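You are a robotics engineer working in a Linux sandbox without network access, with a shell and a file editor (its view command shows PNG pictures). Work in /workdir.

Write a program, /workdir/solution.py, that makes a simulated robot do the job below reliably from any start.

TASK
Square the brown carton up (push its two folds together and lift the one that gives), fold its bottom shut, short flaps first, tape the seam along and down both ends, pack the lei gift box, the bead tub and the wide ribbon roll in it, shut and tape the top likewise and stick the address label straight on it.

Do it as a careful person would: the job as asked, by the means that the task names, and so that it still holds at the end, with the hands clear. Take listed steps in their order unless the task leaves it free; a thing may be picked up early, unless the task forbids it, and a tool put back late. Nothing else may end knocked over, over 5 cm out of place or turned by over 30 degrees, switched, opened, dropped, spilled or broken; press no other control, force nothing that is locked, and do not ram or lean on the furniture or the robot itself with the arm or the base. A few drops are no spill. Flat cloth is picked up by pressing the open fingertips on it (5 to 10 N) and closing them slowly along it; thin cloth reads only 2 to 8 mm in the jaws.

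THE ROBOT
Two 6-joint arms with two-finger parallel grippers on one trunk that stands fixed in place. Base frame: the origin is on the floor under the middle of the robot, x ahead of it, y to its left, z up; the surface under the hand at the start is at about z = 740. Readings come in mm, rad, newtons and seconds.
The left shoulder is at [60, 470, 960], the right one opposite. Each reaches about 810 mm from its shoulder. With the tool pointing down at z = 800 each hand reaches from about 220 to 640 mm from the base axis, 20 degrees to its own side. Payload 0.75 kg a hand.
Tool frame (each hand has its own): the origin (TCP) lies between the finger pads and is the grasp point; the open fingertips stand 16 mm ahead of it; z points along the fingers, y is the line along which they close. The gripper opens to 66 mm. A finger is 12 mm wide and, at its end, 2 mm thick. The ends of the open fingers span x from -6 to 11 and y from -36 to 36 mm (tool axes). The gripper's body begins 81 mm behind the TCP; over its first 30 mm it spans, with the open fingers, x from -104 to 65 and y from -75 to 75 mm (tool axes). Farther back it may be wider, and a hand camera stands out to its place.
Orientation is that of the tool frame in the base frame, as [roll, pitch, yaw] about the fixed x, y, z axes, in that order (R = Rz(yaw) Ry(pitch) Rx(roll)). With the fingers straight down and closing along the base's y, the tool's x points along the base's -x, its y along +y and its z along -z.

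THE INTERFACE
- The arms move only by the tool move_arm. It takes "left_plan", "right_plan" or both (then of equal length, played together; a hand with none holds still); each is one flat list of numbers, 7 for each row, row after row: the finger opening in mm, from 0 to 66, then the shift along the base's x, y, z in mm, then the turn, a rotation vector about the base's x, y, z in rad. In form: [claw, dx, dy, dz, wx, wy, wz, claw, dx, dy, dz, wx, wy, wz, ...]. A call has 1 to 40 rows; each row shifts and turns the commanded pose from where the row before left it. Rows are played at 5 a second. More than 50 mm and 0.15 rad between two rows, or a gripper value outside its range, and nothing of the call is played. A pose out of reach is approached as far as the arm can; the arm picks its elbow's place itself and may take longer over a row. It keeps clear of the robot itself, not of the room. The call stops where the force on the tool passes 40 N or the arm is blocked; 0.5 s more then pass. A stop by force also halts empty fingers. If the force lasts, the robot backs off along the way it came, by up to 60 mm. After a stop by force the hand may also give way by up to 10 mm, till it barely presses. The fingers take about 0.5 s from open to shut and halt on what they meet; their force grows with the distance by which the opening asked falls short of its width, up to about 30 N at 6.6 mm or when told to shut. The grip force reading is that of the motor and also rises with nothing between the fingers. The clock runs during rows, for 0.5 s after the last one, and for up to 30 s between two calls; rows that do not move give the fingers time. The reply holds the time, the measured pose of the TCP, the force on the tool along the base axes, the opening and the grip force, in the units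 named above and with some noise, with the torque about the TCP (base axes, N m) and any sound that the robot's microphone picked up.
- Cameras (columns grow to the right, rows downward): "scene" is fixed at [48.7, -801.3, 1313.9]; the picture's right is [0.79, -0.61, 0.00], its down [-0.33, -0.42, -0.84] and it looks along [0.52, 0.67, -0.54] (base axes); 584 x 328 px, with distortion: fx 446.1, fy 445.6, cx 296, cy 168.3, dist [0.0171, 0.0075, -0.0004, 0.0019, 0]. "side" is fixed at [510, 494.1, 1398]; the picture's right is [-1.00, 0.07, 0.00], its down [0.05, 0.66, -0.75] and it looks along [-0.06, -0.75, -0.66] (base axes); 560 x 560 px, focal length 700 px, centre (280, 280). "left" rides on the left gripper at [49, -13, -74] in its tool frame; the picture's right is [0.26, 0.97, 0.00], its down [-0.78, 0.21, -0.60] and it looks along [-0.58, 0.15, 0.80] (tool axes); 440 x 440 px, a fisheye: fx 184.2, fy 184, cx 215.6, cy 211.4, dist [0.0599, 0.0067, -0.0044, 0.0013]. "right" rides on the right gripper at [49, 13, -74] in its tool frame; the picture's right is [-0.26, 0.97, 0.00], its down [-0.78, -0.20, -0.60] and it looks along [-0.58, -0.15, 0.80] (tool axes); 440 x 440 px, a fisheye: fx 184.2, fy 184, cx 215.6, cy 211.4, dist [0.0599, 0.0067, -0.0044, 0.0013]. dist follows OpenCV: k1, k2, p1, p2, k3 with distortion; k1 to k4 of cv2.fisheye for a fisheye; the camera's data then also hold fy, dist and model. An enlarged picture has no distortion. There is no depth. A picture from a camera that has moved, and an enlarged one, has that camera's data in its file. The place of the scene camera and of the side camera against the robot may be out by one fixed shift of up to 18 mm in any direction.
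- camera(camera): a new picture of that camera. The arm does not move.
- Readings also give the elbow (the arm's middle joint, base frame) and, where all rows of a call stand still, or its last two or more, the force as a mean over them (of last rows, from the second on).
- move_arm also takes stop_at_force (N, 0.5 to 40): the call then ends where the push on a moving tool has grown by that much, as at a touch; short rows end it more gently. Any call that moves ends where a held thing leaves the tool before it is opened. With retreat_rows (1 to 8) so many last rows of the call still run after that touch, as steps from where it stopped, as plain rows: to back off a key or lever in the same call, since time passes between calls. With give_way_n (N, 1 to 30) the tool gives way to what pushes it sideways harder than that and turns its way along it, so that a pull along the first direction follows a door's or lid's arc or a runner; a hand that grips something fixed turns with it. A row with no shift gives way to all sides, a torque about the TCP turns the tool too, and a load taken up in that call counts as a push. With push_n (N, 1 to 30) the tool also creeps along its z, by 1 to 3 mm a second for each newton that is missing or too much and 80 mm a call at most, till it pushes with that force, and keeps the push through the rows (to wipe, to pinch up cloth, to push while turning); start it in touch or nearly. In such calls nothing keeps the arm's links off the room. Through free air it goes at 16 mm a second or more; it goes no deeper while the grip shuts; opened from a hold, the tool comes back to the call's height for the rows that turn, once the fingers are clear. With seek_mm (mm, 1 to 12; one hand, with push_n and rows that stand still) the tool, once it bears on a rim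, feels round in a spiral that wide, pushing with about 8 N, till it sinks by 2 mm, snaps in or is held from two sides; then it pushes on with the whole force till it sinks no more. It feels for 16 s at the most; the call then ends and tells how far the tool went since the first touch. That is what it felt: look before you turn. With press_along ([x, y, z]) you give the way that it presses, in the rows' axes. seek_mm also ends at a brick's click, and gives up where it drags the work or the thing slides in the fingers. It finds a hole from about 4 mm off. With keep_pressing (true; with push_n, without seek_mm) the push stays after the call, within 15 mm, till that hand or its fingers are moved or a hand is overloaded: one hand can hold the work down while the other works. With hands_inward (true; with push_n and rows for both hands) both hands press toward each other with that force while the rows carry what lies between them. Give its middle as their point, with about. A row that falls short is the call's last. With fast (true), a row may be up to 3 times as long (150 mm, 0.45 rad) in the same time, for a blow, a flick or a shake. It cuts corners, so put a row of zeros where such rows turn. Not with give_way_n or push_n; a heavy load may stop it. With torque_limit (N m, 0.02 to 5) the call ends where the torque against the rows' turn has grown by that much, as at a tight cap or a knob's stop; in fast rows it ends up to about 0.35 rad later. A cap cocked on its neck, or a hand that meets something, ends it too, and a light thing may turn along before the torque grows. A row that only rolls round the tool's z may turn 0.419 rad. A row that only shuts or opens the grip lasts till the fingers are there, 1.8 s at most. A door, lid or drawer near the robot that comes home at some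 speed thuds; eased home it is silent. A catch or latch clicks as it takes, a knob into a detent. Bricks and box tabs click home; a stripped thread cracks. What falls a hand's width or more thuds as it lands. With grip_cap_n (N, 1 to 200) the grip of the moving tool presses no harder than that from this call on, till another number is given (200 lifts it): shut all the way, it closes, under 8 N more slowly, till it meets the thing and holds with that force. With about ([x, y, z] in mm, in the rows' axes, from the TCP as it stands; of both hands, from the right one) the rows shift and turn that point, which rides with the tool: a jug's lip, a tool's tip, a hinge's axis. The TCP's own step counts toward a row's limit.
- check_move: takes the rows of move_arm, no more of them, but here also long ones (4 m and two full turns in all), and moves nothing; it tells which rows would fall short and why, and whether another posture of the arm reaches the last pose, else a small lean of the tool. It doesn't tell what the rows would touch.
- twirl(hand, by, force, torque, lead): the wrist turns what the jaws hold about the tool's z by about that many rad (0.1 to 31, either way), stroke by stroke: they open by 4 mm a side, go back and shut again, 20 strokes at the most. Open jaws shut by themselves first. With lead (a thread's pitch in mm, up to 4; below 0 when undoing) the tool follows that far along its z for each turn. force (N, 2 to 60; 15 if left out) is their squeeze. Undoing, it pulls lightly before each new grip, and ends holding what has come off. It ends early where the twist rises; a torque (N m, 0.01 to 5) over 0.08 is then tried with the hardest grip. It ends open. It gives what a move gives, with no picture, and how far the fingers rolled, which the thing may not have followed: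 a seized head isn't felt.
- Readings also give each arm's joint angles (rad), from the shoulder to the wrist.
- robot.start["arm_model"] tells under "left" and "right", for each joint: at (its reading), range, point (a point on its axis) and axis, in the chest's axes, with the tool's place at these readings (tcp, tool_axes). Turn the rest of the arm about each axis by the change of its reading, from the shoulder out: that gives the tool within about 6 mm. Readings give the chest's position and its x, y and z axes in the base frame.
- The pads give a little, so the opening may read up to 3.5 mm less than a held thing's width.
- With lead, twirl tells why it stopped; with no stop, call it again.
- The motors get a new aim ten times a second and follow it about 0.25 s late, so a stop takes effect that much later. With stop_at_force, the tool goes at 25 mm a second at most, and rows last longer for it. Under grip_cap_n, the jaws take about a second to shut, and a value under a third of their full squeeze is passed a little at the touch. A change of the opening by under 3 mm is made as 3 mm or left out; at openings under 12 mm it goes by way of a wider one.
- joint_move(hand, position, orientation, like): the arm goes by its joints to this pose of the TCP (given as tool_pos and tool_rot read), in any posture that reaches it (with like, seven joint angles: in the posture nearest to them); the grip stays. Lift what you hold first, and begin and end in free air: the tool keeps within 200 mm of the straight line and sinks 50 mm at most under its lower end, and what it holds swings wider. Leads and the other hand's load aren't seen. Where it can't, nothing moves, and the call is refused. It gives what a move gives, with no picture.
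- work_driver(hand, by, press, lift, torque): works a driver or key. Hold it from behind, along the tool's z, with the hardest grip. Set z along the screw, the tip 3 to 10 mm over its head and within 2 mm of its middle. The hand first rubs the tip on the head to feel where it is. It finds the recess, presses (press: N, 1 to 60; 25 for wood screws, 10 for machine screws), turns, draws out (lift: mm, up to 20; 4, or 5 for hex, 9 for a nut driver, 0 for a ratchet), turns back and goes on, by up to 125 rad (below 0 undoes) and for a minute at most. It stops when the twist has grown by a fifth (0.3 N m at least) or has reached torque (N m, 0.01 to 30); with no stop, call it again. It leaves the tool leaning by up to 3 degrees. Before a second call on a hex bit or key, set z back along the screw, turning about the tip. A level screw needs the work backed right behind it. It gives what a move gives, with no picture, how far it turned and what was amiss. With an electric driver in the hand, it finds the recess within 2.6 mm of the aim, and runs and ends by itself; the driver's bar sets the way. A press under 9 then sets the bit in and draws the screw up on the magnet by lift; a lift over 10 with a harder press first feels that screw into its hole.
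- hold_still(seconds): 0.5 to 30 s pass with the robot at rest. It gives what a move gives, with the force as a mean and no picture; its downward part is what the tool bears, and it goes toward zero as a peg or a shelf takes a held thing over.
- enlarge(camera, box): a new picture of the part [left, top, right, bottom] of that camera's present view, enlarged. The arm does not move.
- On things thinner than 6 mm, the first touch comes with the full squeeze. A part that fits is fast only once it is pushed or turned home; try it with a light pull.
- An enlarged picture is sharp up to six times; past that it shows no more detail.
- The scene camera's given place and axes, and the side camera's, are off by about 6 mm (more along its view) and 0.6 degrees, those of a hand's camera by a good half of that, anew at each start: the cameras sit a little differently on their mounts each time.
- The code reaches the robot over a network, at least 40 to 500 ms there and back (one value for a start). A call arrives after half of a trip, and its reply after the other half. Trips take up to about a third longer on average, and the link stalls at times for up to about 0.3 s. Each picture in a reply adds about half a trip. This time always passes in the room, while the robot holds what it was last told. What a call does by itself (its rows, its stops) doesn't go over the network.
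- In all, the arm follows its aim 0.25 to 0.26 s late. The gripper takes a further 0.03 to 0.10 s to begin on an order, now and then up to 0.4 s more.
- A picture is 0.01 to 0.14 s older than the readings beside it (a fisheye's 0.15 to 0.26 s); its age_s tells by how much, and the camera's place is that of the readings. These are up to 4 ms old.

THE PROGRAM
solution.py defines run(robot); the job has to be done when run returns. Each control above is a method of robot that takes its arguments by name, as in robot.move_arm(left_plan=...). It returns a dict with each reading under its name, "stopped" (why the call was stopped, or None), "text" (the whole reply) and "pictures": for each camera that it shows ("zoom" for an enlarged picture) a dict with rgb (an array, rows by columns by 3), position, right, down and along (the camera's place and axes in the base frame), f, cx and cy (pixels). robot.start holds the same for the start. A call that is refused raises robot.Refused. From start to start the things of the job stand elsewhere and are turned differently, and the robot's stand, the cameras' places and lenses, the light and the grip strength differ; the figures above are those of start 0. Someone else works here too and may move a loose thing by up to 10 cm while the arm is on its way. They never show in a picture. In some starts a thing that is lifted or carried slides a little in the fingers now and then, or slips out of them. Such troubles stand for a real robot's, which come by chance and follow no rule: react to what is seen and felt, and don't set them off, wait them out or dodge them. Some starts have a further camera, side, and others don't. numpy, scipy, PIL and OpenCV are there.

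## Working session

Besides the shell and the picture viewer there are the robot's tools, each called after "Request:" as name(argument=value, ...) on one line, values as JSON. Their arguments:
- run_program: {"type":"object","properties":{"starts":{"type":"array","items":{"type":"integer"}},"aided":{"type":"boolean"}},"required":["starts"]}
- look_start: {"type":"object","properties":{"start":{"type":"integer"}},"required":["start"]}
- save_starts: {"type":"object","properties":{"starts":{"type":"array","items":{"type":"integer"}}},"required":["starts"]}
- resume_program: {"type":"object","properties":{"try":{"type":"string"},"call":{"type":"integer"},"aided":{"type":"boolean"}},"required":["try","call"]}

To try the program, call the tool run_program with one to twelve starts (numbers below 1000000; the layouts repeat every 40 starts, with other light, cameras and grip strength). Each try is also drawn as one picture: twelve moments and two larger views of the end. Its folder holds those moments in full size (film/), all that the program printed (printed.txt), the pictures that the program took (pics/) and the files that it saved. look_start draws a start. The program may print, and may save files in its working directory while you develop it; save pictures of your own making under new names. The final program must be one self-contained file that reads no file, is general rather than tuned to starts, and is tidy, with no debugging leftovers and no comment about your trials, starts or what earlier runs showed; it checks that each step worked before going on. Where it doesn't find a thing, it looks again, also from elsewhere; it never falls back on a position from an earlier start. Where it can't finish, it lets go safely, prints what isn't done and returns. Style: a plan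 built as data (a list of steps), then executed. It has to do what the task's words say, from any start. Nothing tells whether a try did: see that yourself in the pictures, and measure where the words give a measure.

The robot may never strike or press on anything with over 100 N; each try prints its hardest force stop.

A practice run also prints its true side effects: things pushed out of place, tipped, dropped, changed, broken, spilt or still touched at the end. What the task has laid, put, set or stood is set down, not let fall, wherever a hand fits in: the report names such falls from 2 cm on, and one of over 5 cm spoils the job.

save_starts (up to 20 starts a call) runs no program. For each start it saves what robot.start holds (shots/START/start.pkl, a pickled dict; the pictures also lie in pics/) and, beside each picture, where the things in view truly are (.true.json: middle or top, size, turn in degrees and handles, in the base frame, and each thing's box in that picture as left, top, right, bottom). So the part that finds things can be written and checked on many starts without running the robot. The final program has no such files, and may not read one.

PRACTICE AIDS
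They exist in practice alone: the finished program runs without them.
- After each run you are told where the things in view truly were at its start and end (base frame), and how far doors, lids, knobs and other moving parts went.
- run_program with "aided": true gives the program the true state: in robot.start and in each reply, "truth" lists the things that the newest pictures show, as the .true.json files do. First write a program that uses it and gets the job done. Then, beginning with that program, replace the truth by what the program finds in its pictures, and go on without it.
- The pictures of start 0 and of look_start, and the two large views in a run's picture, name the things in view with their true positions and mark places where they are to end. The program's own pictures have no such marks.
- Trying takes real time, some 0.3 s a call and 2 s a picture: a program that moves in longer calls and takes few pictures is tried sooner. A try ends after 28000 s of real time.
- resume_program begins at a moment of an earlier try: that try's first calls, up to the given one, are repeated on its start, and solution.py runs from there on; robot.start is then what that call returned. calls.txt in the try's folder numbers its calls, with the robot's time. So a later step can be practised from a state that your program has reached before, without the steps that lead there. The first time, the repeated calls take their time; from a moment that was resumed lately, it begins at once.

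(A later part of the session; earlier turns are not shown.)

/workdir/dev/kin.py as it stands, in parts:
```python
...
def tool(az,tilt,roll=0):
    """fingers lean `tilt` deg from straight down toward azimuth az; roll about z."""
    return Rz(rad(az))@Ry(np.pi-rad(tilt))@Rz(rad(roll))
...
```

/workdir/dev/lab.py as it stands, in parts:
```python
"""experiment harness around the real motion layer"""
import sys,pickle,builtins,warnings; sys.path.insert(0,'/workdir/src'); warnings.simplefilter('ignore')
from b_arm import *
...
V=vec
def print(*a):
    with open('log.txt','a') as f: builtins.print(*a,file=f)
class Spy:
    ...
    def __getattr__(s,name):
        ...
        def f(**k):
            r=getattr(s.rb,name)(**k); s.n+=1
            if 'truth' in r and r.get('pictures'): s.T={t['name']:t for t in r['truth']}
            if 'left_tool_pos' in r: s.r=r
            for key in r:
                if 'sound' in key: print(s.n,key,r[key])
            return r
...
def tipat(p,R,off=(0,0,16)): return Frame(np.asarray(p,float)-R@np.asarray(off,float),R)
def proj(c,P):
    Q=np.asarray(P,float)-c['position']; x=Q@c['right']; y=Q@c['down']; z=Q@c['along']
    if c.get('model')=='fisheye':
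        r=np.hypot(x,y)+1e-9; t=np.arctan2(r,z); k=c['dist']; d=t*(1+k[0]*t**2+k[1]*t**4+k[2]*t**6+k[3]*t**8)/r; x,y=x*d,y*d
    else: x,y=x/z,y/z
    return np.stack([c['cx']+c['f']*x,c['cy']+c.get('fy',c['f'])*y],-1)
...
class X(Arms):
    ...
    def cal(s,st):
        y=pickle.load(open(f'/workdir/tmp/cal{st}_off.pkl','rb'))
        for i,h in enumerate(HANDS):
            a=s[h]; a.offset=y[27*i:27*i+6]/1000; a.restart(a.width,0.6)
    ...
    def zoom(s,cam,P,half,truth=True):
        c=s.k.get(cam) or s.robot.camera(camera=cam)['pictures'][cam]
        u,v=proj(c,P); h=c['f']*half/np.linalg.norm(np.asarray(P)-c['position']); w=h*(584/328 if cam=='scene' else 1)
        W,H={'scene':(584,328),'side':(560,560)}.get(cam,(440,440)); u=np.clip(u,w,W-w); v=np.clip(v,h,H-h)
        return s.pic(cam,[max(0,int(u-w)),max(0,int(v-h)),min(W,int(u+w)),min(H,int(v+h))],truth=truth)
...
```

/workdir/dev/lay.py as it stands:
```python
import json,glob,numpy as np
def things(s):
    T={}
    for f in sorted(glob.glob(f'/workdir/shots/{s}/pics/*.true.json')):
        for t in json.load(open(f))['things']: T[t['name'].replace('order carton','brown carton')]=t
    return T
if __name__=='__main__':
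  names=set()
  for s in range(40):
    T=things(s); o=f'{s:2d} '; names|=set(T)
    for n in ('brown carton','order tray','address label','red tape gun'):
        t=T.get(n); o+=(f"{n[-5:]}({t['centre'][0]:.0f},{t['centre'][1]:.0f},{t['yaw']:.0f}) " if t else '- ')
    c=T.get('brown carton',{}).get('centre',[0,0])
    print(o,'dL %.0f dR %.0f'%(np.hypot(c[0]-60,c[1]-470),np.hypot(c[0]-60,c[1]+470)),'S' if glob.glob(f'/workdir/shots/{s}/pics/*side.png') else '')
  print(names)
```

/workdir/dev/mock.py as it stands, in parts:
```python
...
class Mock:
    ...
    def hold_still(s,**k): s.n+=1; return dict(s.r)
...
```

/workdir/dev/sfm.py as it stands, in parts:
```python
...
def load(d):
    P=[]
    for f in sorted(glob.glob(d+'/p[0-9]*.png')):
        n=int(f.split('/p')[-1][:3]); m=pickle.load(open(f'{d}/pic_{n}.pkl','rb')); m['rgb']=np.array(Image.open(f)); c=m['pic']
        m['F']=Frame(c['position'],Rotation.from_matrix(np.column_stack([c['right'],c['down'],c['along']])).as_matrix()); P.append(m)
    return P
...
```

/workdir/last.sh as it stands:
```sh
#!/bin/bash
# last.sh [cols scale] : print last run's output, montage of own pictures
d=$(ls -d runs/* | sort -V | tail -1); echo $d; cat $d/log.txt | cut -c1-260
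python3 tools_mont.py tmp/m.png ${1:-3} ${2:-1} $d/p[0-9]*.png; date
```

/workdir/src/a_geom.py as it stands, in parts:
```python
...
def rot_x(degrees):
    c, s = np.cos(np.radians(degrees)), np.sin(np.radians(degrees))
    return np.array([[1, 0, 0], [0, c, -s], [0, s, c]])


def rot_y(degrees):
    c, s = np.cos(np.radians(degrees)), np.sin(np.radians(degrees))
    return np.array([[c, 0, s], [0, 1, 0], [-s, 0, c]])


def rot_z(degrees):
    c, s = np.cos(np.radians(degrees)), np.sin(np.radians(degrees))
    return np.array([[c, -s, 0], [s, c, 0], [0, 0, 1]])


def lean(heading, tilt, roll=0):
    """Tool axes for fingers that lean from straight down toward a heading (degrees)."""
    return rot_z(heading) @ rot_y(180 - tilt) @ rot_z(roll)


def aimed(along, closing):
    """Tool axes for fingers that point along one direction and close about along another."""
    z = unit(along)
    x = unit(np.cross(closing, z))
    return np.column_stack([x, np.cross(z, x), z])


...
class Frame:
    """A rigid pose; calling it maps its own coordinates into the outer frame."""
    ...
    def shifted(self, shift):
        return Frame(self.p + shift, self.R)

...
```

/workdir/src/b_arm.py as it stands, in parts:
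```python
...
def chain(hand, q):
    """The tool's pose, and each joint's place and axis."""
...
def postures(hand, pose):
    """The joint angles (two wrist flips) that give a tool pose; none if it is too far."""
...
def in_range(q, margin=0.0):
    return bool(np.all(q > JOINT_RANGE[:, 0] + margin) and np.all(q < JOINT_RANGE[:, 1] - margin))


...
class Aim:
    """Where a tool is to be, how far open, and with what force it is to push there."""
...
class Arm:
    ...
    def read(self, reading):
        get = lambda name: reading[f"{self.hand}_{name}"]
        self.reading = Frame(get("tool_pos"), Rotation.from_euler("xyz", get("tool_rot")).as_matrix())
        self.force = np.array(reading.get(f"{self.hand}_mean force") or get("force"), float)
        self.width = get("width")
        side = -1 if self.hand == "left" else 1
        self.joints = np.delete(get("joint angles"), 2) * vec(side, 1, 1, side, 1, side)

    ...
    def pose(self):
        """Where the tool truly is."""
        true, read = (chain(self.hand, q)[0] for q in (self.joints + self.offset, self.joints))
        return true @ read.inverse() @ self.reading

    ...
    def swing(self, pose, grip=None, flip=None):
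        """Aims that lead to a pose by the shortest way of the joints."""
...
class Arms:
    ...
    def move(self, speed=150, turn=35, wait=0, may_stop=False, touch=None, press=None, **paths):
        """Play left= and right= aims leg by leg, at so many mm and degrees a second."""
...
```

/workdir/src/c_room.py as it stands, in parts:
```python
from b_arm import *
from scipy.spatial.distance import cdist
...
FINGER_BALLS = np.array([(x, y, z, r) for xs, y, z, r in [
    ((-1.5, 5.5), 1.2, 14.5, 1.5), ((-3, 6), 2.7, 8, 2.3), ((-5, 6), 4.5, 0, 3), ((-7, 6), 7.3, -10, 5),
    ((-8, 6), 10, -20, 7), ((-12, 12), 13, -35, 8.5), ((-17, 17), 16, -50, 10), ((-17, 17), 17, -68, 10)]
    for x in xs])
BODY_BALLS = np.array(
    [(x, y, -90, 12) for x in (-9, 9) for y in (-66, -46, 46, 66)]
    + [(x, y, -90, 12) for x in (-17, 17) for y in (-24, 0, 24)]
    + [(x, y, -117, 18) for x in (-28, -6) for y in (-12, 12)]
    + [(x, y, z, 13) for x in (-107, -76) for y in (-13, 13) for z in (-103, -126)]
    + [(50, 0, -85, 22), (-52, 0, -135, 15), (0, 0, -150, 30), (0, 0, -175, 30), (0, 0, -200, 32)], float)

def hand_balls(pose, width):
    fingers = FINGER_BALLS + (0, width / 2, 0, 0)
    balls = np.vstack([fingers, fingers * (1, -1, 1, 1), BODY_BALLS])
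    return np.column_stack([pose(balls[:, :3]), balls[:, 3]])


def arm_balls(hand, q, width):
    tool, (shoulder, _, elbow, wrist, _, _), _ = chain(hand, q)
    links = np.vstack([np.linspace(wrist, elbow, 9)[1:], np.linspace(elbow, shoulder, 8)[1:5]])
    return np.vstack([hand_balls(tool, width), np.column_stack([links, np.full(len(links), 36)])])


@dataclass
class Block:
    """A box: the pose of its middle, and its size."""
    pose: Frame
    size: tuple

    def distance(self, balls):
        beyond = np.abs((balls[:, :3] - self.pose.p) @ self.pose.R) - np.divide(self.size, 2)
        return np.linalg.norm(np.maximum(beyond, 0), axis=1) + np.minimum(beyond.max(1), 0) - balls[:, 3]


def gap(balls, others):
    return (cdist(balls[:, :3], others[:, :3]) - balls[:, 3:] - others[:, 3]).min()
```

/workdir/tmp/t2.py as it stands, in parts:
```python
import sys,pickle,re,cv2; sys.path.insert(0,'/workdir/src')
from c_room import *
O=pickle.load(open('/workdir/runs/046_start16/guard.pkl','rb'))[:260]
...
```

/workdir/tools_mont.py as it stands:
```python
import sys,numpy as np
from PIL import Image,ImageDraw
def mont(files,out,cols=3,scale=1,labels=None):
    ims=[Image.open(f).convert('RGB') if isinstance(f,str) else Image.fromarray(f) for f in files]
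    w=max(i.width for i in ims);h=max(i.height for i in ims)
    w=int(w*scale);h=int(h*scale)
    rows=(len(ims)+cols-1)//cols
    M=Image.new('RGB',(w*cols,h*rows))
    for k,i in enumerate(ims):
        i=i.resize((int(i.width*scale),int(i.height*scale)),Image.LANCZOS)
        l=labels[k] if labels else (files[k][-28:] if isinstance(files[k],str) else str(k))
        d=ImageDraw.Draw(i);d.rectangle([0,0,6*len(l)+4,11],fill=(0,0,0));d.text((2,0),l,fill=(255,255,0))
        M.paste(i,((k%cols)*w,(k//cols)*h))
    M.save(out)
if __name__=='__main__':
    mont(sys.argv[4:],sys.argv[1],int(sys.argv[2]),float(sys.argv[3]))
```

```bash
cd /workdir && ./last.sh 2 1
```

```text
runs/047_start16
8 t23 l tip[335.3 -49.7 831.2] e[ 0.1 -0.9 -0.5] F[-1.3  4.3  0. ] w0.0
8 t23 r tip[ 506.4 -177.1  849.1] e[-2.4  1.1 -0.9] F[-4.2 -1.9 -0.8] w59.6
9 t25 l tip[333.6 -48.8 754.2] e[-1.5  0.1  0.6] F[-0.5  0.2  1.4] w0.0
9 t25 r tip[ 507.5 -176.6  761.7] e[-1.4  1.6  1.7] F[0.  0.8 1.1] w59.6
10 t26 l tip[334.1 -46.5 742. ] e[-1.1  2.2 -0.7] F[-2.9  3.1  8.9] w0.0
10 t26 r tip[ 506.3 -177.6  754.4] e[-2.5  0.5  3.4] F[-3.7 -2.2 21.5] w59.4
z0 740.2871698394391 742.4235293733221
11 t27 l tip[333.4 -47.8 743.7] e[-1.7  0.9 -3.2] F[-0.5  0.2 -3.7] w0.0
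12 t28 l tip[336.  -48.1 747.2] e[0.7 0.7 0.2] F[ 0.8 -1.2 -2.1] w0.0
13 t29 l tip[336.3 -48.9 748.6] e[ 1.1 -0.   1.6] F[ 0.3 -1.8 -1.9] w0.0
14 t31 l tip[359.7 -48.3 747.5] e[1.5 1.3 0.5] F[-3.3  5.7  1. ] w0.0
15 t32 l tip[360.2 -48.3 745.1] e[ 0.5 -0.1  3.1] F[-2.8  0.4 10.5] w0.0
h 5 d 3.120114204716856 [ 68.7   6.9 743.4]
17 t34 l tip[360.2 -48.2 745. ] e[ 0.4 -0.   2.9] F[-0.7 -2.  18.4] w0.0
17 t34 r tip[ 506.8 -179.3  830.5] e[-1.9 -1.1 -0.5] F[ 0.8  0.3 -2.5] w59.6
20 t45 r tip[ 366.6 -315.4  761.7] e[ 0.9 -2.9  0.7] F[-0.8 -2.3  0.2] w50.0
22 t48 r tip[ 364.4 -302.   811.3] e[-1.4  1.9  2.1] F[ 3.2 -0.6 -5.2] w50.0
23 TRUTH Br=2.1 wl=22.2 wr=22.2 carton[479, -87, 743] y-92 t0
24 t52 r tip[ 363.8 -262.6  869.9] e[-3.2  1.1  0.5] F[ 0.2 -1.2 -5.5] w50.0
25 TRUTH Bf=-2.8 Br=4.6 wl=49.3 wr=49.3 carton[479, -87, 744] y-92 t1
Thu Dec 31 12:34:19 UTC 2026
```

```bash
cd /workdir && cat > solution.py <<'E'
import sys; sys.path.insert(0,'/workdir/dev')
from lab import *
@guarded
def run(robot):
    x=X(robot,('047_start16',25)); L=x['left']; R=x['right']; x.quiet=True
    C=Frame((479,-87,0),rot_z(-92))@Frame((-110,-127,0)); u,v=C.R[:,0],C.R[:,1]
    RR=lean(90,48,90); N=(0,25*np.sign(-RR[2,1]),16); z0=741; RL=lean(-90,20,0)
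    def look(): print('L',L.pose(0,0,16),L.force,'R',R.pose.p-R.aim.pose.p,R.force); x.zoom('side',C(150,100,800),260)
    def arc(a,F=(0,0,0),t=127,r=140):
        c,s=np.cos(np.radians(a)),np.sin(np.radians(a))
        return Aim(tipat(C(217+r*c+3*s,t,z0+3+r*s-3*c),RR,N),push=F)
    x.move(right=[arc(a,t=22) for a in range(45,9,-5)],speed=60); look()
    x.move(left=[L.aim.pose.shifted(V(-12,0,10)),L.aim.pose.shifted(V(-12,0,120))],right=[arc(10,t=22,r=165),arc(10,r=165),arc(10)])
    x.move(left=L.swing(tipat(C(-15,127,860),RL),50)); x.move(left=tipat(C(-15,127,750),RL),speed=80); x.move(left=Aim(tipat(C(-7,127,742),RL),push=(0,0,-6)),speed=20)
    x.move(right=[arc(a,(0,2,-a/45),r=140-a/10) for a in range(15,91,5)],speed=50); look()
    x.move(right=[arc(a) for a in range(90,39,-5)],speed=50); look()
    x.robot.hold_still(seconds=20); look()
    x.move(right=[arc(a,(0,2,-a/45),r=140-a/10) for a in range(40,91,5)],speed=50)
    x.move(right=arc(90,(0,2,-10),r=115),speed=30); x.move(left=tipat(C(-120,127,860),RL)); look()
    x.move(right=[arc(a,(0,2,-8),r=115-(a-90)/5) for a in range(90,121,5)],speed=40); look()
    x.move(right=[arc(a,r=125) for a in range(115,64,-5)],speed=40); look()
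E
python3 dev/mock.py 16
```

```text
mock ok
```

Request:
resume_program(try="047_start16", call=25, aided=true)

```text
start 16: the program ran to its end; ended at 108 s after 18 calls; force stops 0; side effects: order carton right is still touched; picture: runs/048_start16/film.png
truly, at the start (base frame, mm): brown carton middle [479.0, -87.0, 742.0], turned -92.0 degrees; lei gift box middle [495.0, 193.0, 763.0], turned -97.0 degrees; brown carton inside top [434.0, -86.0, 818.0], turned -92.0 degrees; bead tub middle [427.0, 246.0, 767.0], turned -99.0 degrees; wide ribbon roll middle [414.0, 165.0, 764.0], turned -109.0 degrees; address label middle [626.0, 151.0, 815.0], turned -99.0 degrees; order tray middle [455.0, 199.0, 746.0], turned -99.0 degrees; brown carton front bottom flap middle [390.0, -84.0, 742.0], turned to 0.0 degrees (shut 90.0, open 0.0); brown carton back bottom flap middle [386.0, -234.0, 751.0], turned to 0.0 degrees (shut 90.0, open 0.0); brown carton left bottom flap middle [395.0, -49.0, 748.0], turned to 0.0 degrees (shut 90.0, open 0.0); brown carton right bottom flap middle [388.0, -269.0, 744.0], turned to -0.0 degrees (shut 90.0, open 0.0); brown carton back wall middle [474.0, -237.0, 751.0], turned to 178.0 degrees (shut 90.0, open 0.0); brown carton left wall middle [480.0, -52.0, 748.0], turned to 2.0 degrees (shut 90.0, open 0.0); brown carton right wall middle [473.0, -272.0, 744.0], turned to 2.0 degrees (shut 90.0, open 0.0); label feeder middle [651.0, 146.0, 777.0], turned -99.0 degrees; brown carton left top flap middle [565.0, -54.0, 748.0], turned to 0.0 degrees (shut 90.0, open 0.0)
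truly, at the end (base frame, mm): brown carton middle [478.0, -38.0, 774.0], turned -92.0 degrees; lei gift box middle [495.0, 193.0, 763.0], turned -97.0 degrees; brown carton inside top [434.0, -14.0, 848.0], turned -92.0 degrees; bead tub middle [427.0, 246.0, 767.0], turned -99.0 degrees; wide ribbon roll middle [414.0, 165.0, 764.0], turned -109.0 degrees; address label middle [626.0, 151.0, 815.0], turned -99.0 degrees; brown carton right wall middle [473.0, -200.0, 856.0], turned to 23.5 degrees (shut 90.0, open 0.0); brown carton back wall middle [475.0, -150.0, 876.0], turned to 156.5 degrees (shut 90.0, open 0.0); brown carton left wall middle [479.0, 12.0, 794.0], turned to 23.5 degrees (shut 90.0, open 0.0); brown carton right bottom flap middle [388.0, -197.0, 857.0], turned to 1.2 degrees (shut 90.0, open 0.0); brown carton back bottom flap middle [386.0, -148.0, 876.0], turned to -1.2 degrees (shut 90.0, open 0.0); brown carton left bottom flap middle [394.0, 14.0, 794.0], turned to 0.5 degrees (shut 90.0, open 0.0); brown carton back top flap middle [563.0, -153.0, 875.0], turned to 0.5 degrees (shut 90.0, open 0.0); brown carton left top flap middle [564.0, 10.0, 794.0], turned to 0.0 degrees (shut 90.0, open 0.0); order tray middle [455.0, 199.0, 746.0], turned -99.0 degrees; brown carton front bottom flap middle [389.0, -35.0, 774.0], turned to -0.1 degrees (shut 90.0, open 0.0)
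truly, parts that move: brown carton front bottom flap turns from 90 (shut) to 0 (open) degrees: 0 at the start, -2.8 to 0 on the way, -0.1 at the end; brown carton back bottom flap turns from 90 (shut) to 0 (open) degrees: 0 at the start, -1.3 to 0 on the way, -1.2 at the end; brown carton left bottom flap turns from 90 (shut) to 0 (open) degrees: 0 at the start, 0 to 0.5 on the way, 0.5 at the end; brown carton right bottom flap turns from 90 (shut) to 0 (open) degrees: -0 at the start, -0 to 4.6 on the way, 1.2 at the end; brown carton back wall turns from 90 (shut) to 0 (open) degrees: 178 at the start, 130.7 to 178 on the way, 156.5 at the end; brown carton left wall turns from 90 (shut) to 0 (open) degrees: 2 at the start, 2 to 49.3 on the way, 23.5 at the end; brown carton right wall turns from 90 (shut) to 0 (open) degrees: 2 at the start, 2 to 49.3 on the way, 23.5 at the end; brown carton left top flap turns from 90 (shut) to 0 (open) degrees: 0 at the start, 0 to 0 on the way, 0 at the end
```

```bash
cd /workdir && ./last.sh 4 0.55
```

```text
runs/048_start16
L [359.7 -47.7 745. ] [ 1.2 -3.5 15.6] R [-1.3  0.7  2.6] [-2.  -0.4  1.5]
27 TRUTH wl=16.2 wr=16.2 carton[479, -87, 742] y-92 t0
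L [485.4  39.4 743.1] [-10.   11.5  18.1] R [  7.5 -16.6  -1.2] [ -5.3 -11.3   4.3]
33 TRUTH wl=27.1 wr=27.1 carton[484, -71, 784] y-89 t23
L [485.4  39.  743.2] [-9.9 11.3 18. ] R [-0.9  2.3  2.4] [ 0.6 -0.5  1. ]
35 TRUTH wl=22.6 wr=22.6 carton[479, -82, 757] y-91 t8
L [485.4  39.  743.2] [-9.9 11.3 18. ] R [-0.9  2.3  2.4] [ 0.6 -0.5  1. ]
37 TRUTH wl=22.6 wr=22.6 carton[479, -82, 756] y-91 t8
TROUBLE a move ended early: stopped in row 3 (right hand): the held thing left the tool; the commanded pose is now the
42 TRUTH wl=23.5 wr=23.5 carton[478, -38, 774] y-92 t17
ENDED a move ended early: stopped in row 3 (right hand): the held thing left the tool; the commanded pose 
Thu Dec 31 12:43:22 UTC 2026
```

View /workdir/tmp/m.png

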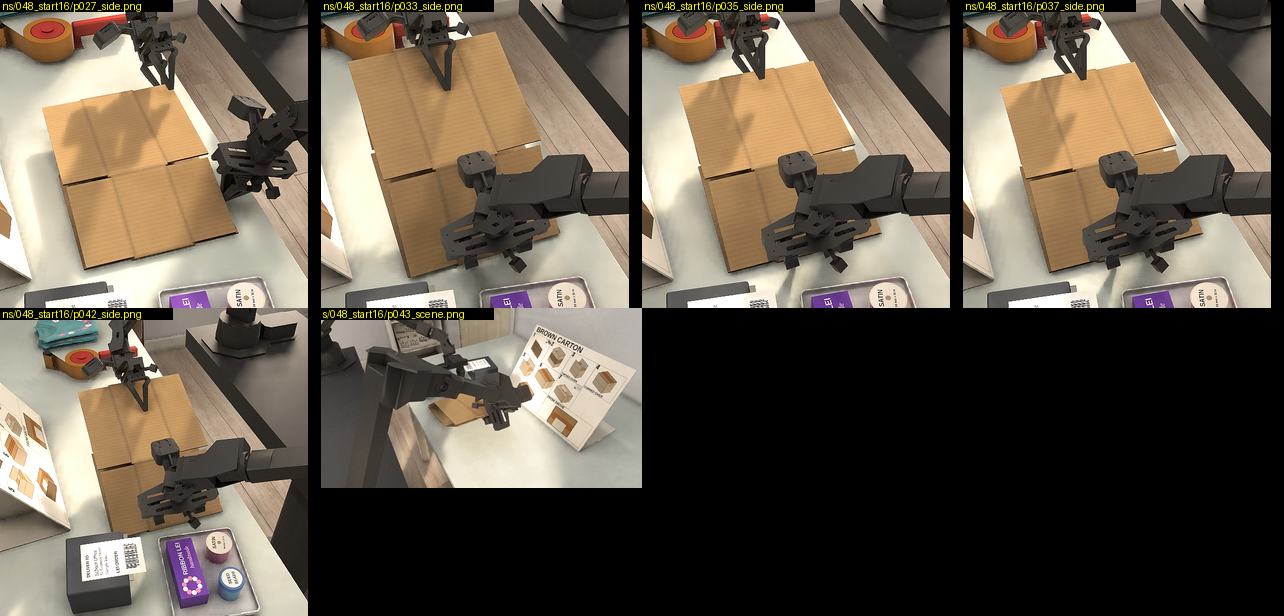

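```bash
cd /workdir
cat > dev/top.py <<'E'
"""top views of layouts from the start pictures (side+scene on table plane)"""
import sys,pickle,cv2,numpy as np; sys.path[:0]=['/workdir/dev','/workdir/src']
from lab import proj,rot_z
from lay import things
S=0.33
def px(p): return (int((520-p[1])*S),int((860-p[0])*S))
def top(s):
    st=pickle.load(open(f'/workdir/shots/{s}/start.pkl','rb')); v,u=np.mgrid[:int(720*S),:int(1300*S)]; P=np.stack([860-v/S,520-u/S,740+0*u],-1); out=np.zeros(P.shape,np.uint8)
    for cam in ('right','scene','side'):
        c=st['pictures'][cam]; uv=proj(c,P).astype(np.float32); im=cv2.remap(c['rgb'],uv[...,0],uv[...,1],1); m=im.sum(2)>150; out[m]=im[m]
    for n,t in things(s).items():
        if n in('order tray','label feeder'):
            cv2.polylines(out,[np.array([px(np.array(t['centre'])+rot_z(t['yaw'])@(np.array(t['size'])*k/2)) for k in ((1,1,0),(1,-1,0),(-1,-1,0),(-1,1,0))])],True,(255,0,255))
    for x in (200,400,600): cv2.line(out,px((x,520)),px((x,-780)),(0,160,255))
    for y in (-600,-400,-200,0,200,400): cv2.line(out,px((140,y)),px((860,y)),(0,160,255) if y else (255,0,0))
    cv2.putText(out,str(s),(2,14),0,.5,(255,255,0),2); return out
if __name__=='__main__':
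    I=[top(int(a)) for a in sys.argv[1:]]; cv2.imwrite('/workdir/tmp/m.png',np.vstack([np.hstack(I[i:i+3]) for i in range(0,len(I),3)])[...,::-1])
E
python3 dev/top.py 0 6 9 11 13 39 10 25 20 15 35 12
```

```text
(no output)
```

View /workdir/tmp/m.png

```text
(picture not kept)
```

```bash
cd /workdir && cat > solution.py <<'E'
import sys; sys.path.insert(0,'/workdir/dev')
from lab import *
@guarded
def run(robot):
    x=X(robot,('048_start16',27)); L=x['left']; R=x['right']; x.quiet=True
    C=Frame((479,-87,0),rot_z(-92))@Frame((-110,-127,0)); u,v=C.R[:,0],C.R[:,1]; K=(7,0,16)
    RR=lean(90,48,90); N=(0,25*np.sign(-RR[2,1]),16); z0=741; RL=rot_z(-2)@aimed((0.68,-0.2,-0.7),(1,0,0))
    def look(): print('L',L.pose(K),L.force,'R',R.pose.p-R.aim.pose.p,R.force); x.zoom('side',C(150,100,800),260)
    def arc(a,F=(0,0,0),t=22,r=140):
        c,s=np.cos(np.radians(a)),np.sin(np.radians(a))
        return Aim(tipat(C(217+r*c+3*s,t,z0+3+r*s-3*c),RR,N),push=F)
    x.move(left=[L.aim.pose.shifted(V(-4,0,8)),tipat(C(110,0,753),RL,K),tipat(C(110,15,748),RL,K)],speed=60)
    x.move(left=Aim(tipat(C(110,15,743),RL,K),push=(0,0,-14)),speed=20); look()
    for top in (90,122):
        x.move(right=[arc(a,(0,2,0),r=133) for a in np.linspace(15 if top==90 else 45,top,16)],speed=50); look()
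        x.move(right=[arc(a,r=133) for a in np.linspace(top,top-45,8)],speed=50); look()
        x.robot.hold_still(seconds=20); look()
E
python3 dev/mock.py 16
```

```text
mock ok
```

Request:
resume_program(try="048_start16", call=27, aided=true)

```text
start 16: the program ran to its end; ended at 68 s after 7 calls; force stops 0; side effects: order carton right bottom is still touched; order carton front bottom is still touched; order carton back bottom is still touched; picture: runs/049_start16/film.png
truly, at the start (base frame, mm): brown carton middle [479.0, -87.0, 742.0], turned -92.0 degrees; lei gift box middle [495.0, 193.0, 763.0], turned -97.0 degrees; brown carton inside top [434.0, -86.0, 818.0], turned -92.0 degrees; bead tub middle [427.0, 246.0, 767.0], turned -99.0 degrees; wide ribbon roll middle [414.0, 165.0, 764.0], turned -109.0 degrees; address label middle [626.0, 151.0, 815.0], turned -99.0 degrees; order tray middle [455.0, 199.0, 746.0], turned -99.0 degrees; brown carton front bottom flap middle [390.0, -84.0, 742.0], turned to 0.0 degrees (shut 90.0, open 0.0); brown carton back bottom flap middle [386.0, -234.0, 751.0], turned to 0.0 degrees (shut 90.0, open 0.0); brown carton left bottom flap middle [395.0, -49.0, 748.0], turned to 0.0 degrees (shut 90.0, open 0.0); brown carton right bottom flap middle [388.0, -269.0, 744.0], turned to -0.0 degrees (shut 90.0, open 0.0); brown carton back wall middle [474.0, -237.0, 751.0], turned to 178.0 degrees (shut 90.0, open 0.0); brown carton left wall middle [480.0, -52.0, 748.0], turned to 2.0 degrees (shut 90.0, open 0.0); brown carton right wall middle [473.0, -272.0, 744.0], turned to 2.0 degrees (shut 90.0, open 0.0); label feeder middle [651.0, 146.0, 777.0], turned -99.0 degrees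; brown carton left top flap middle [565.0, -54.0, 748.0], turned to 0.0 degrees (shut 90.0, open 0.0)
truly, at the end (base frame, mm): brown carton middle [493.0, -69.0, 749.0], turned -88.0 degrees; lei gift box middle [495.0, 193.0, 763.0], turned -97.0 degrees; brown carton inside top [450.0, -67.0, 827.0], turned -88.0 degrees; bead tub middle [427.0, 246.0, 767.0], turned -99.0 degrees; wide ribbon roll middle [414.0, 165.0, 764.0], turned -109.0 degrees; address label middle [626.0, 151.0, 815.0], turned -99.0 degrees; brown carton front bottom flap middle [404.0, -73.0, 749.0], turned to -3.8 degrees (shut 90.0, open 0.0); brown carton right bottom flap middle [416.0, -231.0, 816.0], turned to 6.5 degrees (shut 90.0, open 0.0); brown carton left bottom flap middle [407.0, -12.0, 804.0], turned to 0.5 degrees (shut 90.0, open 0.0); brown carton back bottom flap middle [412.0, -174.0, 867.0], turned to -2.8 degrees (shut 90.0, open 0.0); brown carton right wall middle [501.0, -231.0, 811.0], turned to 44.4 degrees (shut 90.0, open 0.0); brown carton back wall middle [500.0, -170.0, 863.0], turned to 135.6 degrees (shut 90.0, open 0.0); brown carton left wall middle [492.0, -9.0, 801.0], turned to 44.4 degrees (shut 90.0, open 0.0); brown carton right top flap middle [586.0, -228.0, 808.0], turned to -0.1 degrees (shut 90.0, open 0.0); brown carton front top flap middle [582.0, -66.0, 747.0], turned to 1.4 degrees (shut 90.0, open 0.0); brown carton back top flap middle [589.0, -167.0, 860.0], turned to 0.5 degrees (shut 90.0, open 0.0)
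truly, parts that move: brown carton front bottom flap turns from 90 (shut) to 0 (open) degrees: 0 at the start, -3.8 to 0 on the way, -3.8 at the end; brown carton back bottom flap turns from 90 (shut) to 0 (open) degrees: 0 at the start, -2.9 to 0 on the way, -2.8 at the end; brown carton left bottom flap turns from 90 (shut) to 0 (open) degrees: 0 at the start, 0 to 0.5 on the way, 0.5 at the end; brown carton right bottom flap turns from 90 (shut) to 0 (open) degrees: -0 at the start, -0 to 6.5 on the way, 6.5 at the end; brown carton back wall turns from 90 (shut) to 0 (open) degrees: 178 at the start, 130.7 to 178 on the way, 135.6 at the end; brown carton left wall turns from 90 (shut) to 0 (open) degrees: 2 at the start, 2 to 49.3 on the way, 44.4 at the end; brown carton right wall turns from 90 (shut) to 0 (open) degrees: 2 at the start, 2 to 49.3 on the way, 44.4 at the end; brown carton left top flap turns from 90 (shut) to 0 (open) degrees: 0 at the start, 0 to 0 on the way, 0 at the end
```

```bash
cd /workdir && ./last.sh 4 0.55
```

```text
runs/049_start16
L [367.3 -82.5 743.6] [-1.3  2.6 19.7] R [-1.2  0.6  2.1] [0.2 0.8 0.9]
30 TRUTH wl=15.9 wr=15.9 carton[479, -86, 742] y-92 t0
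TROUBLE a move ended early: stopped in row 30 (right hand): the arm was blocked; the commanded pose is now the measure
33 TRUTH Bb=-2.9 Bf=-3.8 Br=6.5 wl=44.4 wr=44.4 carton[493, -69, 749] y-88 t3
ENDED a move ended early: stopped in row 30 (right hand): the arm was blocked; the commanded pose is now t
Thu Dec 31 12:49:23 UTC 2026
```

View /workdir/tmp/m.png

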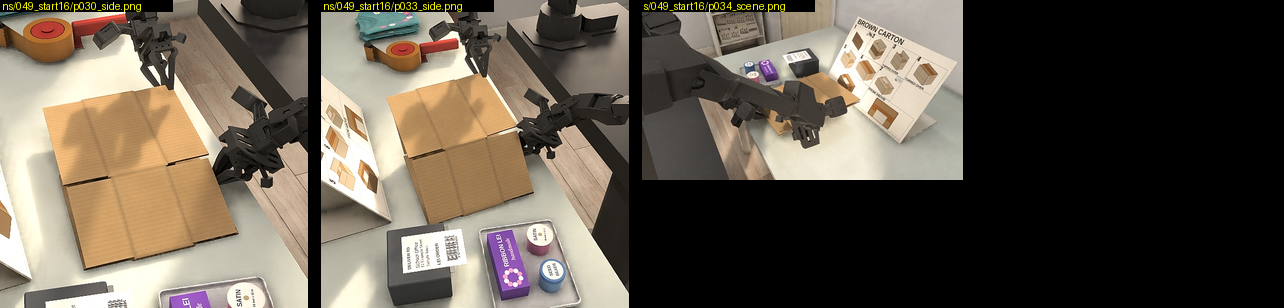

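```bash
cd /workdir && python3 - <<'E'
s=open('src/c_room.py').read()
s=s[:s.index('def hand_balls')]+'''def arm_balls(hand, q, width):
    """The whole arm as balls, each grown by the room that it is to keep: none at the fingertips."""
    tool, (shoulder, _, elbow, wrist, _, _), _ = chain(hand, q)
    fingers = FINGER_BALLS + (0, width / 2, 0, 0)
    balls = np.vstack([fingers, fingers * (1, -1, 1, 1), BODY_BALLS])
    radii = balls[:, 3] + np.minimum(0.11 * (16 - balls[:, 2]) - 4, 12)
    links = np.vstack([np.linspace(wrist, elbow, 9)[1:], np.linspace(elbow, shoulder, 8)[1:4]])
    return np.column_stack([np.vstack([tool(balls[:, :3]), links]), np.r_[radii, np.full(len(links), 46)]])


@dataclass
class Block:
    """A box: the pose of its middle, and its size."""
    pose: Frame
    size: tuple


class Blocks:
    """Many boxes, measured against at once."""

    def __init__(self, blocks):
        self.p = np.array([b.pose.p for b in blocks])[:, None]
        self.R = np.array([b.pose.R for b in blocks])
        self.half = np.array([b.size for b in blocks])[:, None] / 2

    def distance(self, balls):
        beyond = np.abs((balls[:, :3] - self.p) @ self.R) - self.half
        outside = np.sqrt((np.maximum(beyond, 0) ** 2).sum(2)) + np.minimum(beyond.max(2), 0)
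        return outside.min(0) - balls[:, 3]


def gap(balls, others):
    return (cdist(balls[:, :3], others[:, :3]) - balls[:, 3:] - others[:, 3]).min()


PLATFORM = [Block(Frame((0, 0, 735)), (360, 1400, 200))] + [
    Block(Frame((60, y, 880)), (200, 180, 170)) for y in (470, -470)]

# ---------------------------------------------------------------- the carton

CARD, FLAP = 3.2, 76.0
WALLS = [(220.0, 101.0), (150.0, 94.0)] * 2   # length and height, in turn round the carton


@dataclass
class Carton:
    """The carton about its middle: x along the long walls, z along the folds between the walls."""
    pose: Frame
    angle: float = 90.0              # between the first wall and the second
    upper: tuple = (0, 0, 0, 0)      # how far each flap at the +z end is folded in
    lower: tuple = (0, 0, 0, 0)

    def wall(self, i):
        """The middle of a wall, with x along it and y into the carton."""
        turn = rot_z(180 * (i // 2) + self.angle * (i % 2))
        across = rot_z(180 * ((i + 1) // 2) + self.angle * ((i + 1) % 2))[:, 0] * WALLS[i - 1][0] / 2
        return self.pose @ Frame(-across - turn[:, 1] * CARD / 2, turn)

    def flap(self, i, angle=None, end=1):
        """The middle of a flap's crease, with z toward its free edge and y out of its inner face."""
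        if angle is None:
            angle = (self.upper if end > 0 else self.lower)[i]
        return self.wall(i) @ Frame((0, 0, end * WALLS[i][1] / 2), rot_y(90 - 90 * end) @ rot_x(-angle))

    def blocks(self):
        blocks = [Block(self.wall(i), (length, CARD, height)) for i, (length, height) in enumerate(WALLS)]
        for end in (1, -1):
            blocks += [Block(self.flap(i, end=end) @ Frame((0, 0, FLAP / 2)), (length - 6, CARD, FLAP))
                       for i, (length, _) in enumerate(WALLS)]
        return blocks

    def opened(self, angle):
        """The same carton opened to another angle, with its first wall where it is."""
        other = replace(self, angle=angle)
        return replace(other, pose=other.pose.shifted(self.wall(0).p - other.wall(0).p))
'''
open('src/c_room.py','w').write(s)
s=open('dev/lab.py').read().replace('from b_arm import *','from c_room import *')
s+='''
def lying(c,yaw,angle):
    k=Carton(Frame((0,0,0),rot_z(yaw)@rot_x(90)),angle); k.pose=k.pose.shifted(V(c[0],c[1],741.6)-k.wall(0).p); return k
def tblocks(T,edge=250):
    return PLATFORM+[Block(Frame((edge+400,0,720)),(800,2000,40))]+[Block(Frame(t['centre'],rot_z(t['yaw'])),t['size']) for n,t in T.items() if n in('order tray','label feeder','lei gift box','bead tub','wide ribbon roll','address label')]
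def score(h,ways,cap=6):
    """ways: (pose,width,Blocks)"""
    m=cap
    for P,w,B in ways:
        Q=[q for q in postures(h,P) if in_range(q,0.1) and abs(q[4])>0.3 and abs(q[3])<2.6]
        if not Q: return -99
        b=arm_balls(h,Q[0],w); d=B.distance(b); m=min(m,np.where((b[:,3]<6)&(d>0),99,d).min())
        if m<-15: break
    return m
'''
open('dev/lab.py','w').write(s)
E
cat > tmp/t1.py <<'E'
import sys; sys.path.insert(0,'/workdir/dev')
from lab import *
from builtins import print
import time
T=pickle.load(open('/workdir/runs/044_start16/pic_4.pkl','rb'))['T']
for c in ((479,-87),(430,-230)):
  k=lying(c,-92,2); W=k.wall(0)
  B=Blocks(tblocks(T if c[0]>470 else {})+sum([k.opened(a).blocks() for a in range(16,125,4)],[]))
  for s,t in ((110,10),(80,10),(80,14)):
    p=W(s-110,1.6,126.5-t); R=[]; t0=time.time()
    for hd in range(-50,21,10):
      for ti in range(36,61,4):
        for ro in range(-180,180,15):
            Rr=lean(hd,ti,ro); K=min([(x,y,16) for x in(-3,7) for y in(-2,2)],key=lambda k:(Rr@k)[2])
            R.append((round(float(score('left',[(tipat(p,Rr,K),0,B)])),1),hd,ti,ro))
    print(c,s,t,sorted(R)[::-1][:7],round(time.time()-t0))
E
python3 tmp/t1.py
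```

```text
(479, -87) 110 10 [(5.2, -20, 52, 60), (4.5, -10, 52, 60), (4.5, -20, 52, -120), (3.5, -10, 52, 45), (3.2, -10, 48, 105), (3.1, -20, 52, 45), (3.0, -10, 48, -135)] 2
(479, -87) 80 10 [(5.2, -20, 52, 60), (4.8, -10, 52, 60), (4.1, 0, 52, -60), (4.1, -20, 52, -120), (3.7, 0, 52, 60), (3.6, 0, 48, 90), (3.4, 0, 48, 120)] 2
(479, -87) 80 14 [(-0.2, -10, 52, 75), (-0.5, -10, 52, -105), (-0.6, 0, 52, 105), (-0.7, -20, 52, 75), (-0.9, 0, 52, 90), (-0.9, 0, 52, -90), (-1.1, 0, 52, -105)] 2
(430, -230) 110 10 [(-99.0, 20, 60, 165), (-99.0, 20, 60, 150), (-99.0, 20, 60, 135), (-99.0, 20, 60, 120), (-99.0, 20, 60, 105), (-99.0, 20, 60, 90), (-99.0, 20, 60, 75)] 0
(430, -230) 80 10 [(-99.0, 20, 60, 165), (-99.0, 20, 60, 150), (-99.0, 20, 60, 135), (-99.0, 20, 60, 120), (-99.0, 20, 60, 105), (-99.0, 20, 60, 90), (-99.0, 20, 60, 75)] 0
(430, -230) 80 14 [(-99.0, 20, 60, 165), (-99.0, 20, 60, 150), (-99.0, 20, 60, 135), (-99.0, 20, 60, 120), (-99.0, 20, 60, 105), (-99.0, 20, 60, 90), (-99.0, 20, 60, 75)] 0
```

```bash
cd /workdir && python3 - <<'E'
s=open('solution.py').read()
s=s.replace("RL=rot_z(-2)@aimed((0.68,-0.2,-0.7),(1,0,0))","RL=lean(-20,52,60); K=min([(a,b,16) for a in(-3,7) for b in(-2,2)],key=lambda k:(RL@k)[2])").replace("110,15,","110,12,")
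open('solution.py','w').write(s)
E
python3 dev/mock.py 16
```

```text
mock ok
```

Request:
resume_program(try="048_start16", call=27, aided=true)

```text
start 16: the program ran to its end; ended at 124 s after 15 calls; force stops 0; side effects: order carton right bottom is still touched; order carton front bottom is still touched; picture: runs/050_start16/film.png
truly, at the start (base frame, mm): brown carton middle [479.0, -87.0, 742.0], turned -92.0 degrees; lei gift box middle [495.0, 193.0, 763.0], turned -97.0 degrees; brown carton inside top [434.0, -86.0, 818.0], turned -92.0 degrees; bead tub middle [427.0, 246.0, 767.0], turned -99.0 degrees; wide ribbon roll middle [414.0, 165.0, 764.0], turned -109.0 degrees; address label middle [626.0, 151.0, 815.0], turned -99.0 degrees; order tray middle [455.0, 199.0, 746.0], turned -99.0 degrees; brown carton front bottom flap middle [390.0, -84.0, 742.0], turned to 0.0 degrees (shut 90.0, open 0.0); brown carton back bottom flap middle [386.0, -234.0, 751.0], turned to 0.0 degrees (shut 90.0, open 0.0); brown carton left bottom flap middle [395.0, -49.0, 748.0], turned to 0.0 degrees (shut 90.0, open 0.0); brown carton right bottom flap middle [388.0, -269.0, 744.0], turned to -0.0 degrees (shut 90.0, open 0.0); brown carton back wall middle [474.0, -237.0, 751.0], turned to 178.0 degrees (shut 90.0, open 0.0); brown carton left wall middle [480.0, -52.0, 748.0], turned to 2.0 degrees (shut 90.0, open 0.0); brown carton right wall middle [473.0, -272.0, 744.0], turned to 2.0 degrees (shut 90.0, open 0.0); label feeder middle [651.0, 146.0, 777.0], turned -99.0 degrees; brown carton left top flap middle [565.0, -54.0, 748.0], turned to 0.0 degrees (shut 90.0, open 0.0)
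truly, at the end (base frame, mm): brown carton middle [479.0, -87.0, 742.0], turned -92.0 degrees; lei gift box middle [495.0, 193.0, 763.0], turned -97.0 degrees; brown carton inside top [435.0, -86.0, 818.0], turned -92.0 degrees; bead tub middle [427.0, 246.0, 767.0], turned -99.0 degrees; wide ribbon roll middle [414.0, 165.0, 764.0], turned -109.0 degrees; address label middle [626.0, 151.0, 815.0], turned -99.0 degrees; brown carton front bottom flap middle [390.0, -84.0, 742.0], turned to -0.0 degrees (shut 90.0, open 0.0); brown carton right bottom flap middle [390.0, -211.0, 817.0], turned to 2.3 degrees (shut 90.0, open 0.0); brown carton back bottom flap middle [389.0, -117.0, 893.0], turned to -1.3 degrees (shut 90.0, open 0.0); brown carton left bottom flap middle [398.0, 11.0, 817.0], turned to 0.4 degrees (shut 90.0, open 0.0); brown carton right wall middle [475.0, -215.0, 816.0], turned to 77.3 degrees (shut 90.0, open 0.0); brown carton back wall middle [478.0, -120.0, 892.0], turned to 102.7 degrees (shut 90.0, open 0.0); brown carton left wall middle [483.0, 8.0, 817.0], turned to 77.3 degrees (shut 90.0, open 0.0); brown carton right top flap middle [560.0, -218.0, 816.0], turned to -0.1 degrees (shut 90.0, open 0.0); brown carton front top flap middle [568.0, -90.0, 742.0], turned to 1.0 degrees (shut 90.0, open 0.0); brown carton back top flap middle [567.0, -123.0, 892.0], turned to 0.5 degrees (shut 90.0, open 0.0)
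truly, parts that move: brown carton front bottom flap turns from 90 (shut) to 0 (open) degrees: 0 at the start, -2.8 to 0 on the way, -0 at the end; brown carton back bottom flap turns from 90 (shut) to 0 (open) degrees: 0 at the start, -1.3 to 0 on the way, -1.3 at the end; brown carton left bottom flap turns from 90 (shut) to 0 (open) degrees: 0 at the start, 0 to 0.5 on the way, 0.4 at the end; brown carton right bottom flap turns from 90 (shut) to 0 (open) degrees: -0 at the start, -0 to 7.6 on the way, 2.3 at the end; brown carton back wall turns from 90 (shut) to 0 (open) degrees: 178 at the start, 59 to 178 on the way, 102.7 at the end; brown carton left wall turns from 90 (shut) to 0 (open) degrees: 2 at the start, 2 to 121 on the way, 77.3 at the end; brown carton right wall turns from 90 (shut) to 0 (open) degrees: 2 at the start, 2 to 121 on the way, 77.3 at the end; brown carton left top flap turns from 90 (shut) to 0 (open) degrees: 0 at the start, 0 to 0 on the way, 0 at the end
```

```bash
cd /workdir && ./last.sh 4 0.55
```

```text
runs/050_start16
L [362.6 -83.9 742.6] [-1.1  2.8 19.2] R [-1.2  0.6  2.1] [0.2 0.8 0.9]
30 TRUTH wl=15.9 wr=15.9 carton[479, -87, 742] y-92 t0
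L [362.6 -84.  742.6] [-2.2  2.6 20.3] R [-3.6  1.   0.5] [-3.6 -3.7  0.2]
32 TRUTH Br=7.6 wl=88.1 wr=88.1 carton[479, -87, 742] y-92 t0
L [362.6 -84.  742.6] [-2.6  4.1 19.9] R [0.6 1.  3. ] [-0.1  0.3  0.9]
34 TRUTH Br=2.6 wl=45.7 wr=45.7 carton[479, -87, 742] y-92 t0
L [362.6 -84.  742.6] [-2.6  4.1 19.9] R [0.6 1.  3. ] [-0.1  0.3  0.9]
36 TRUTH Br=2.6 wl=44.9 wr=44.9 carton[479, -87, 742] y-92 t0
L [362.7 -84.2 742.6] [-1.8  4.  20.4] R [-1.2  0.6  2.2] [-2.  -3.1  2.4]
38 TRUTH Br=5.1 wl=121 wr=121 carton[479, -87, 742] y-92 t0
L [362.7 -84.4 742.6] [-2.   2.9 19.6] R [-0.3  0.6  2.3] [ 3.3  1.8 -1.8]
40 TRUTH Br=2.3 wl=77.6 wr=77.6 carton[479, -87, 742] y-92 t0
L [362.7 -84.4 742.6] [-2.   2.9 19.6] R [-0.3  0.6  2.3] [ 3.3  1.8 -1.8]
42 TRUTH Br=2.3 wl=77.3 wr=77.3 carton[479, -87, 742] y-92 t0
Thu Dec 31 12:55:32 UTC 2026
```

View /workdir/tmp/m.png

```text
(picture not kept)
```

```bash
cd /workdir
cat > solution.py <<'E'
import sys; sys.path.insert(0,'/workdir/dev')
from lab import *
@guarded
def run(robot):
    x=X(robot,('050_start16',42)); L=x['left']; R=x['right']; x.quiet=True
    C=Frame((479,-87,0),rot_z(-92))@Frame((-110,-127,0)); u,v=C.R[:,0],C.R[:,1]; K=(7,0,16)
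    RR=lean(90,48,90); N=(0,25*np.sign(-RR[2,1]),16); z0=741
    def look(): print('R',R.pose.p-R.aim.pose.p,R.force); x.zoom('side',C(150,100,800),260)
    def arc(a,F=(0,0,0),t=22,r=133):
        c,s=np.cos(np.radians(a)),np.sin(np.radians(a))
        return Aim(tipat(C(217+r*c+3*s,t,z0+3+r*s-3*c),RR,N),push=F)
    x.move(right=[arc(a) for a in np.linspace(77,25,8)],speed=50); look()
    for top,hold in ((122,25),(140,0)):
        x.move(right=[arc(a,(0,2,0)) for a in np.linspace(25,top,12)],speed=70); look()
        if hold: x.robot.hold_still(seconds=hold)
        x.move(right=[arc(a) for a in np.linspace(top,25,12)],speed=70); look()
E
python3 dev/mock.py 16
```

```text
mock ok
```

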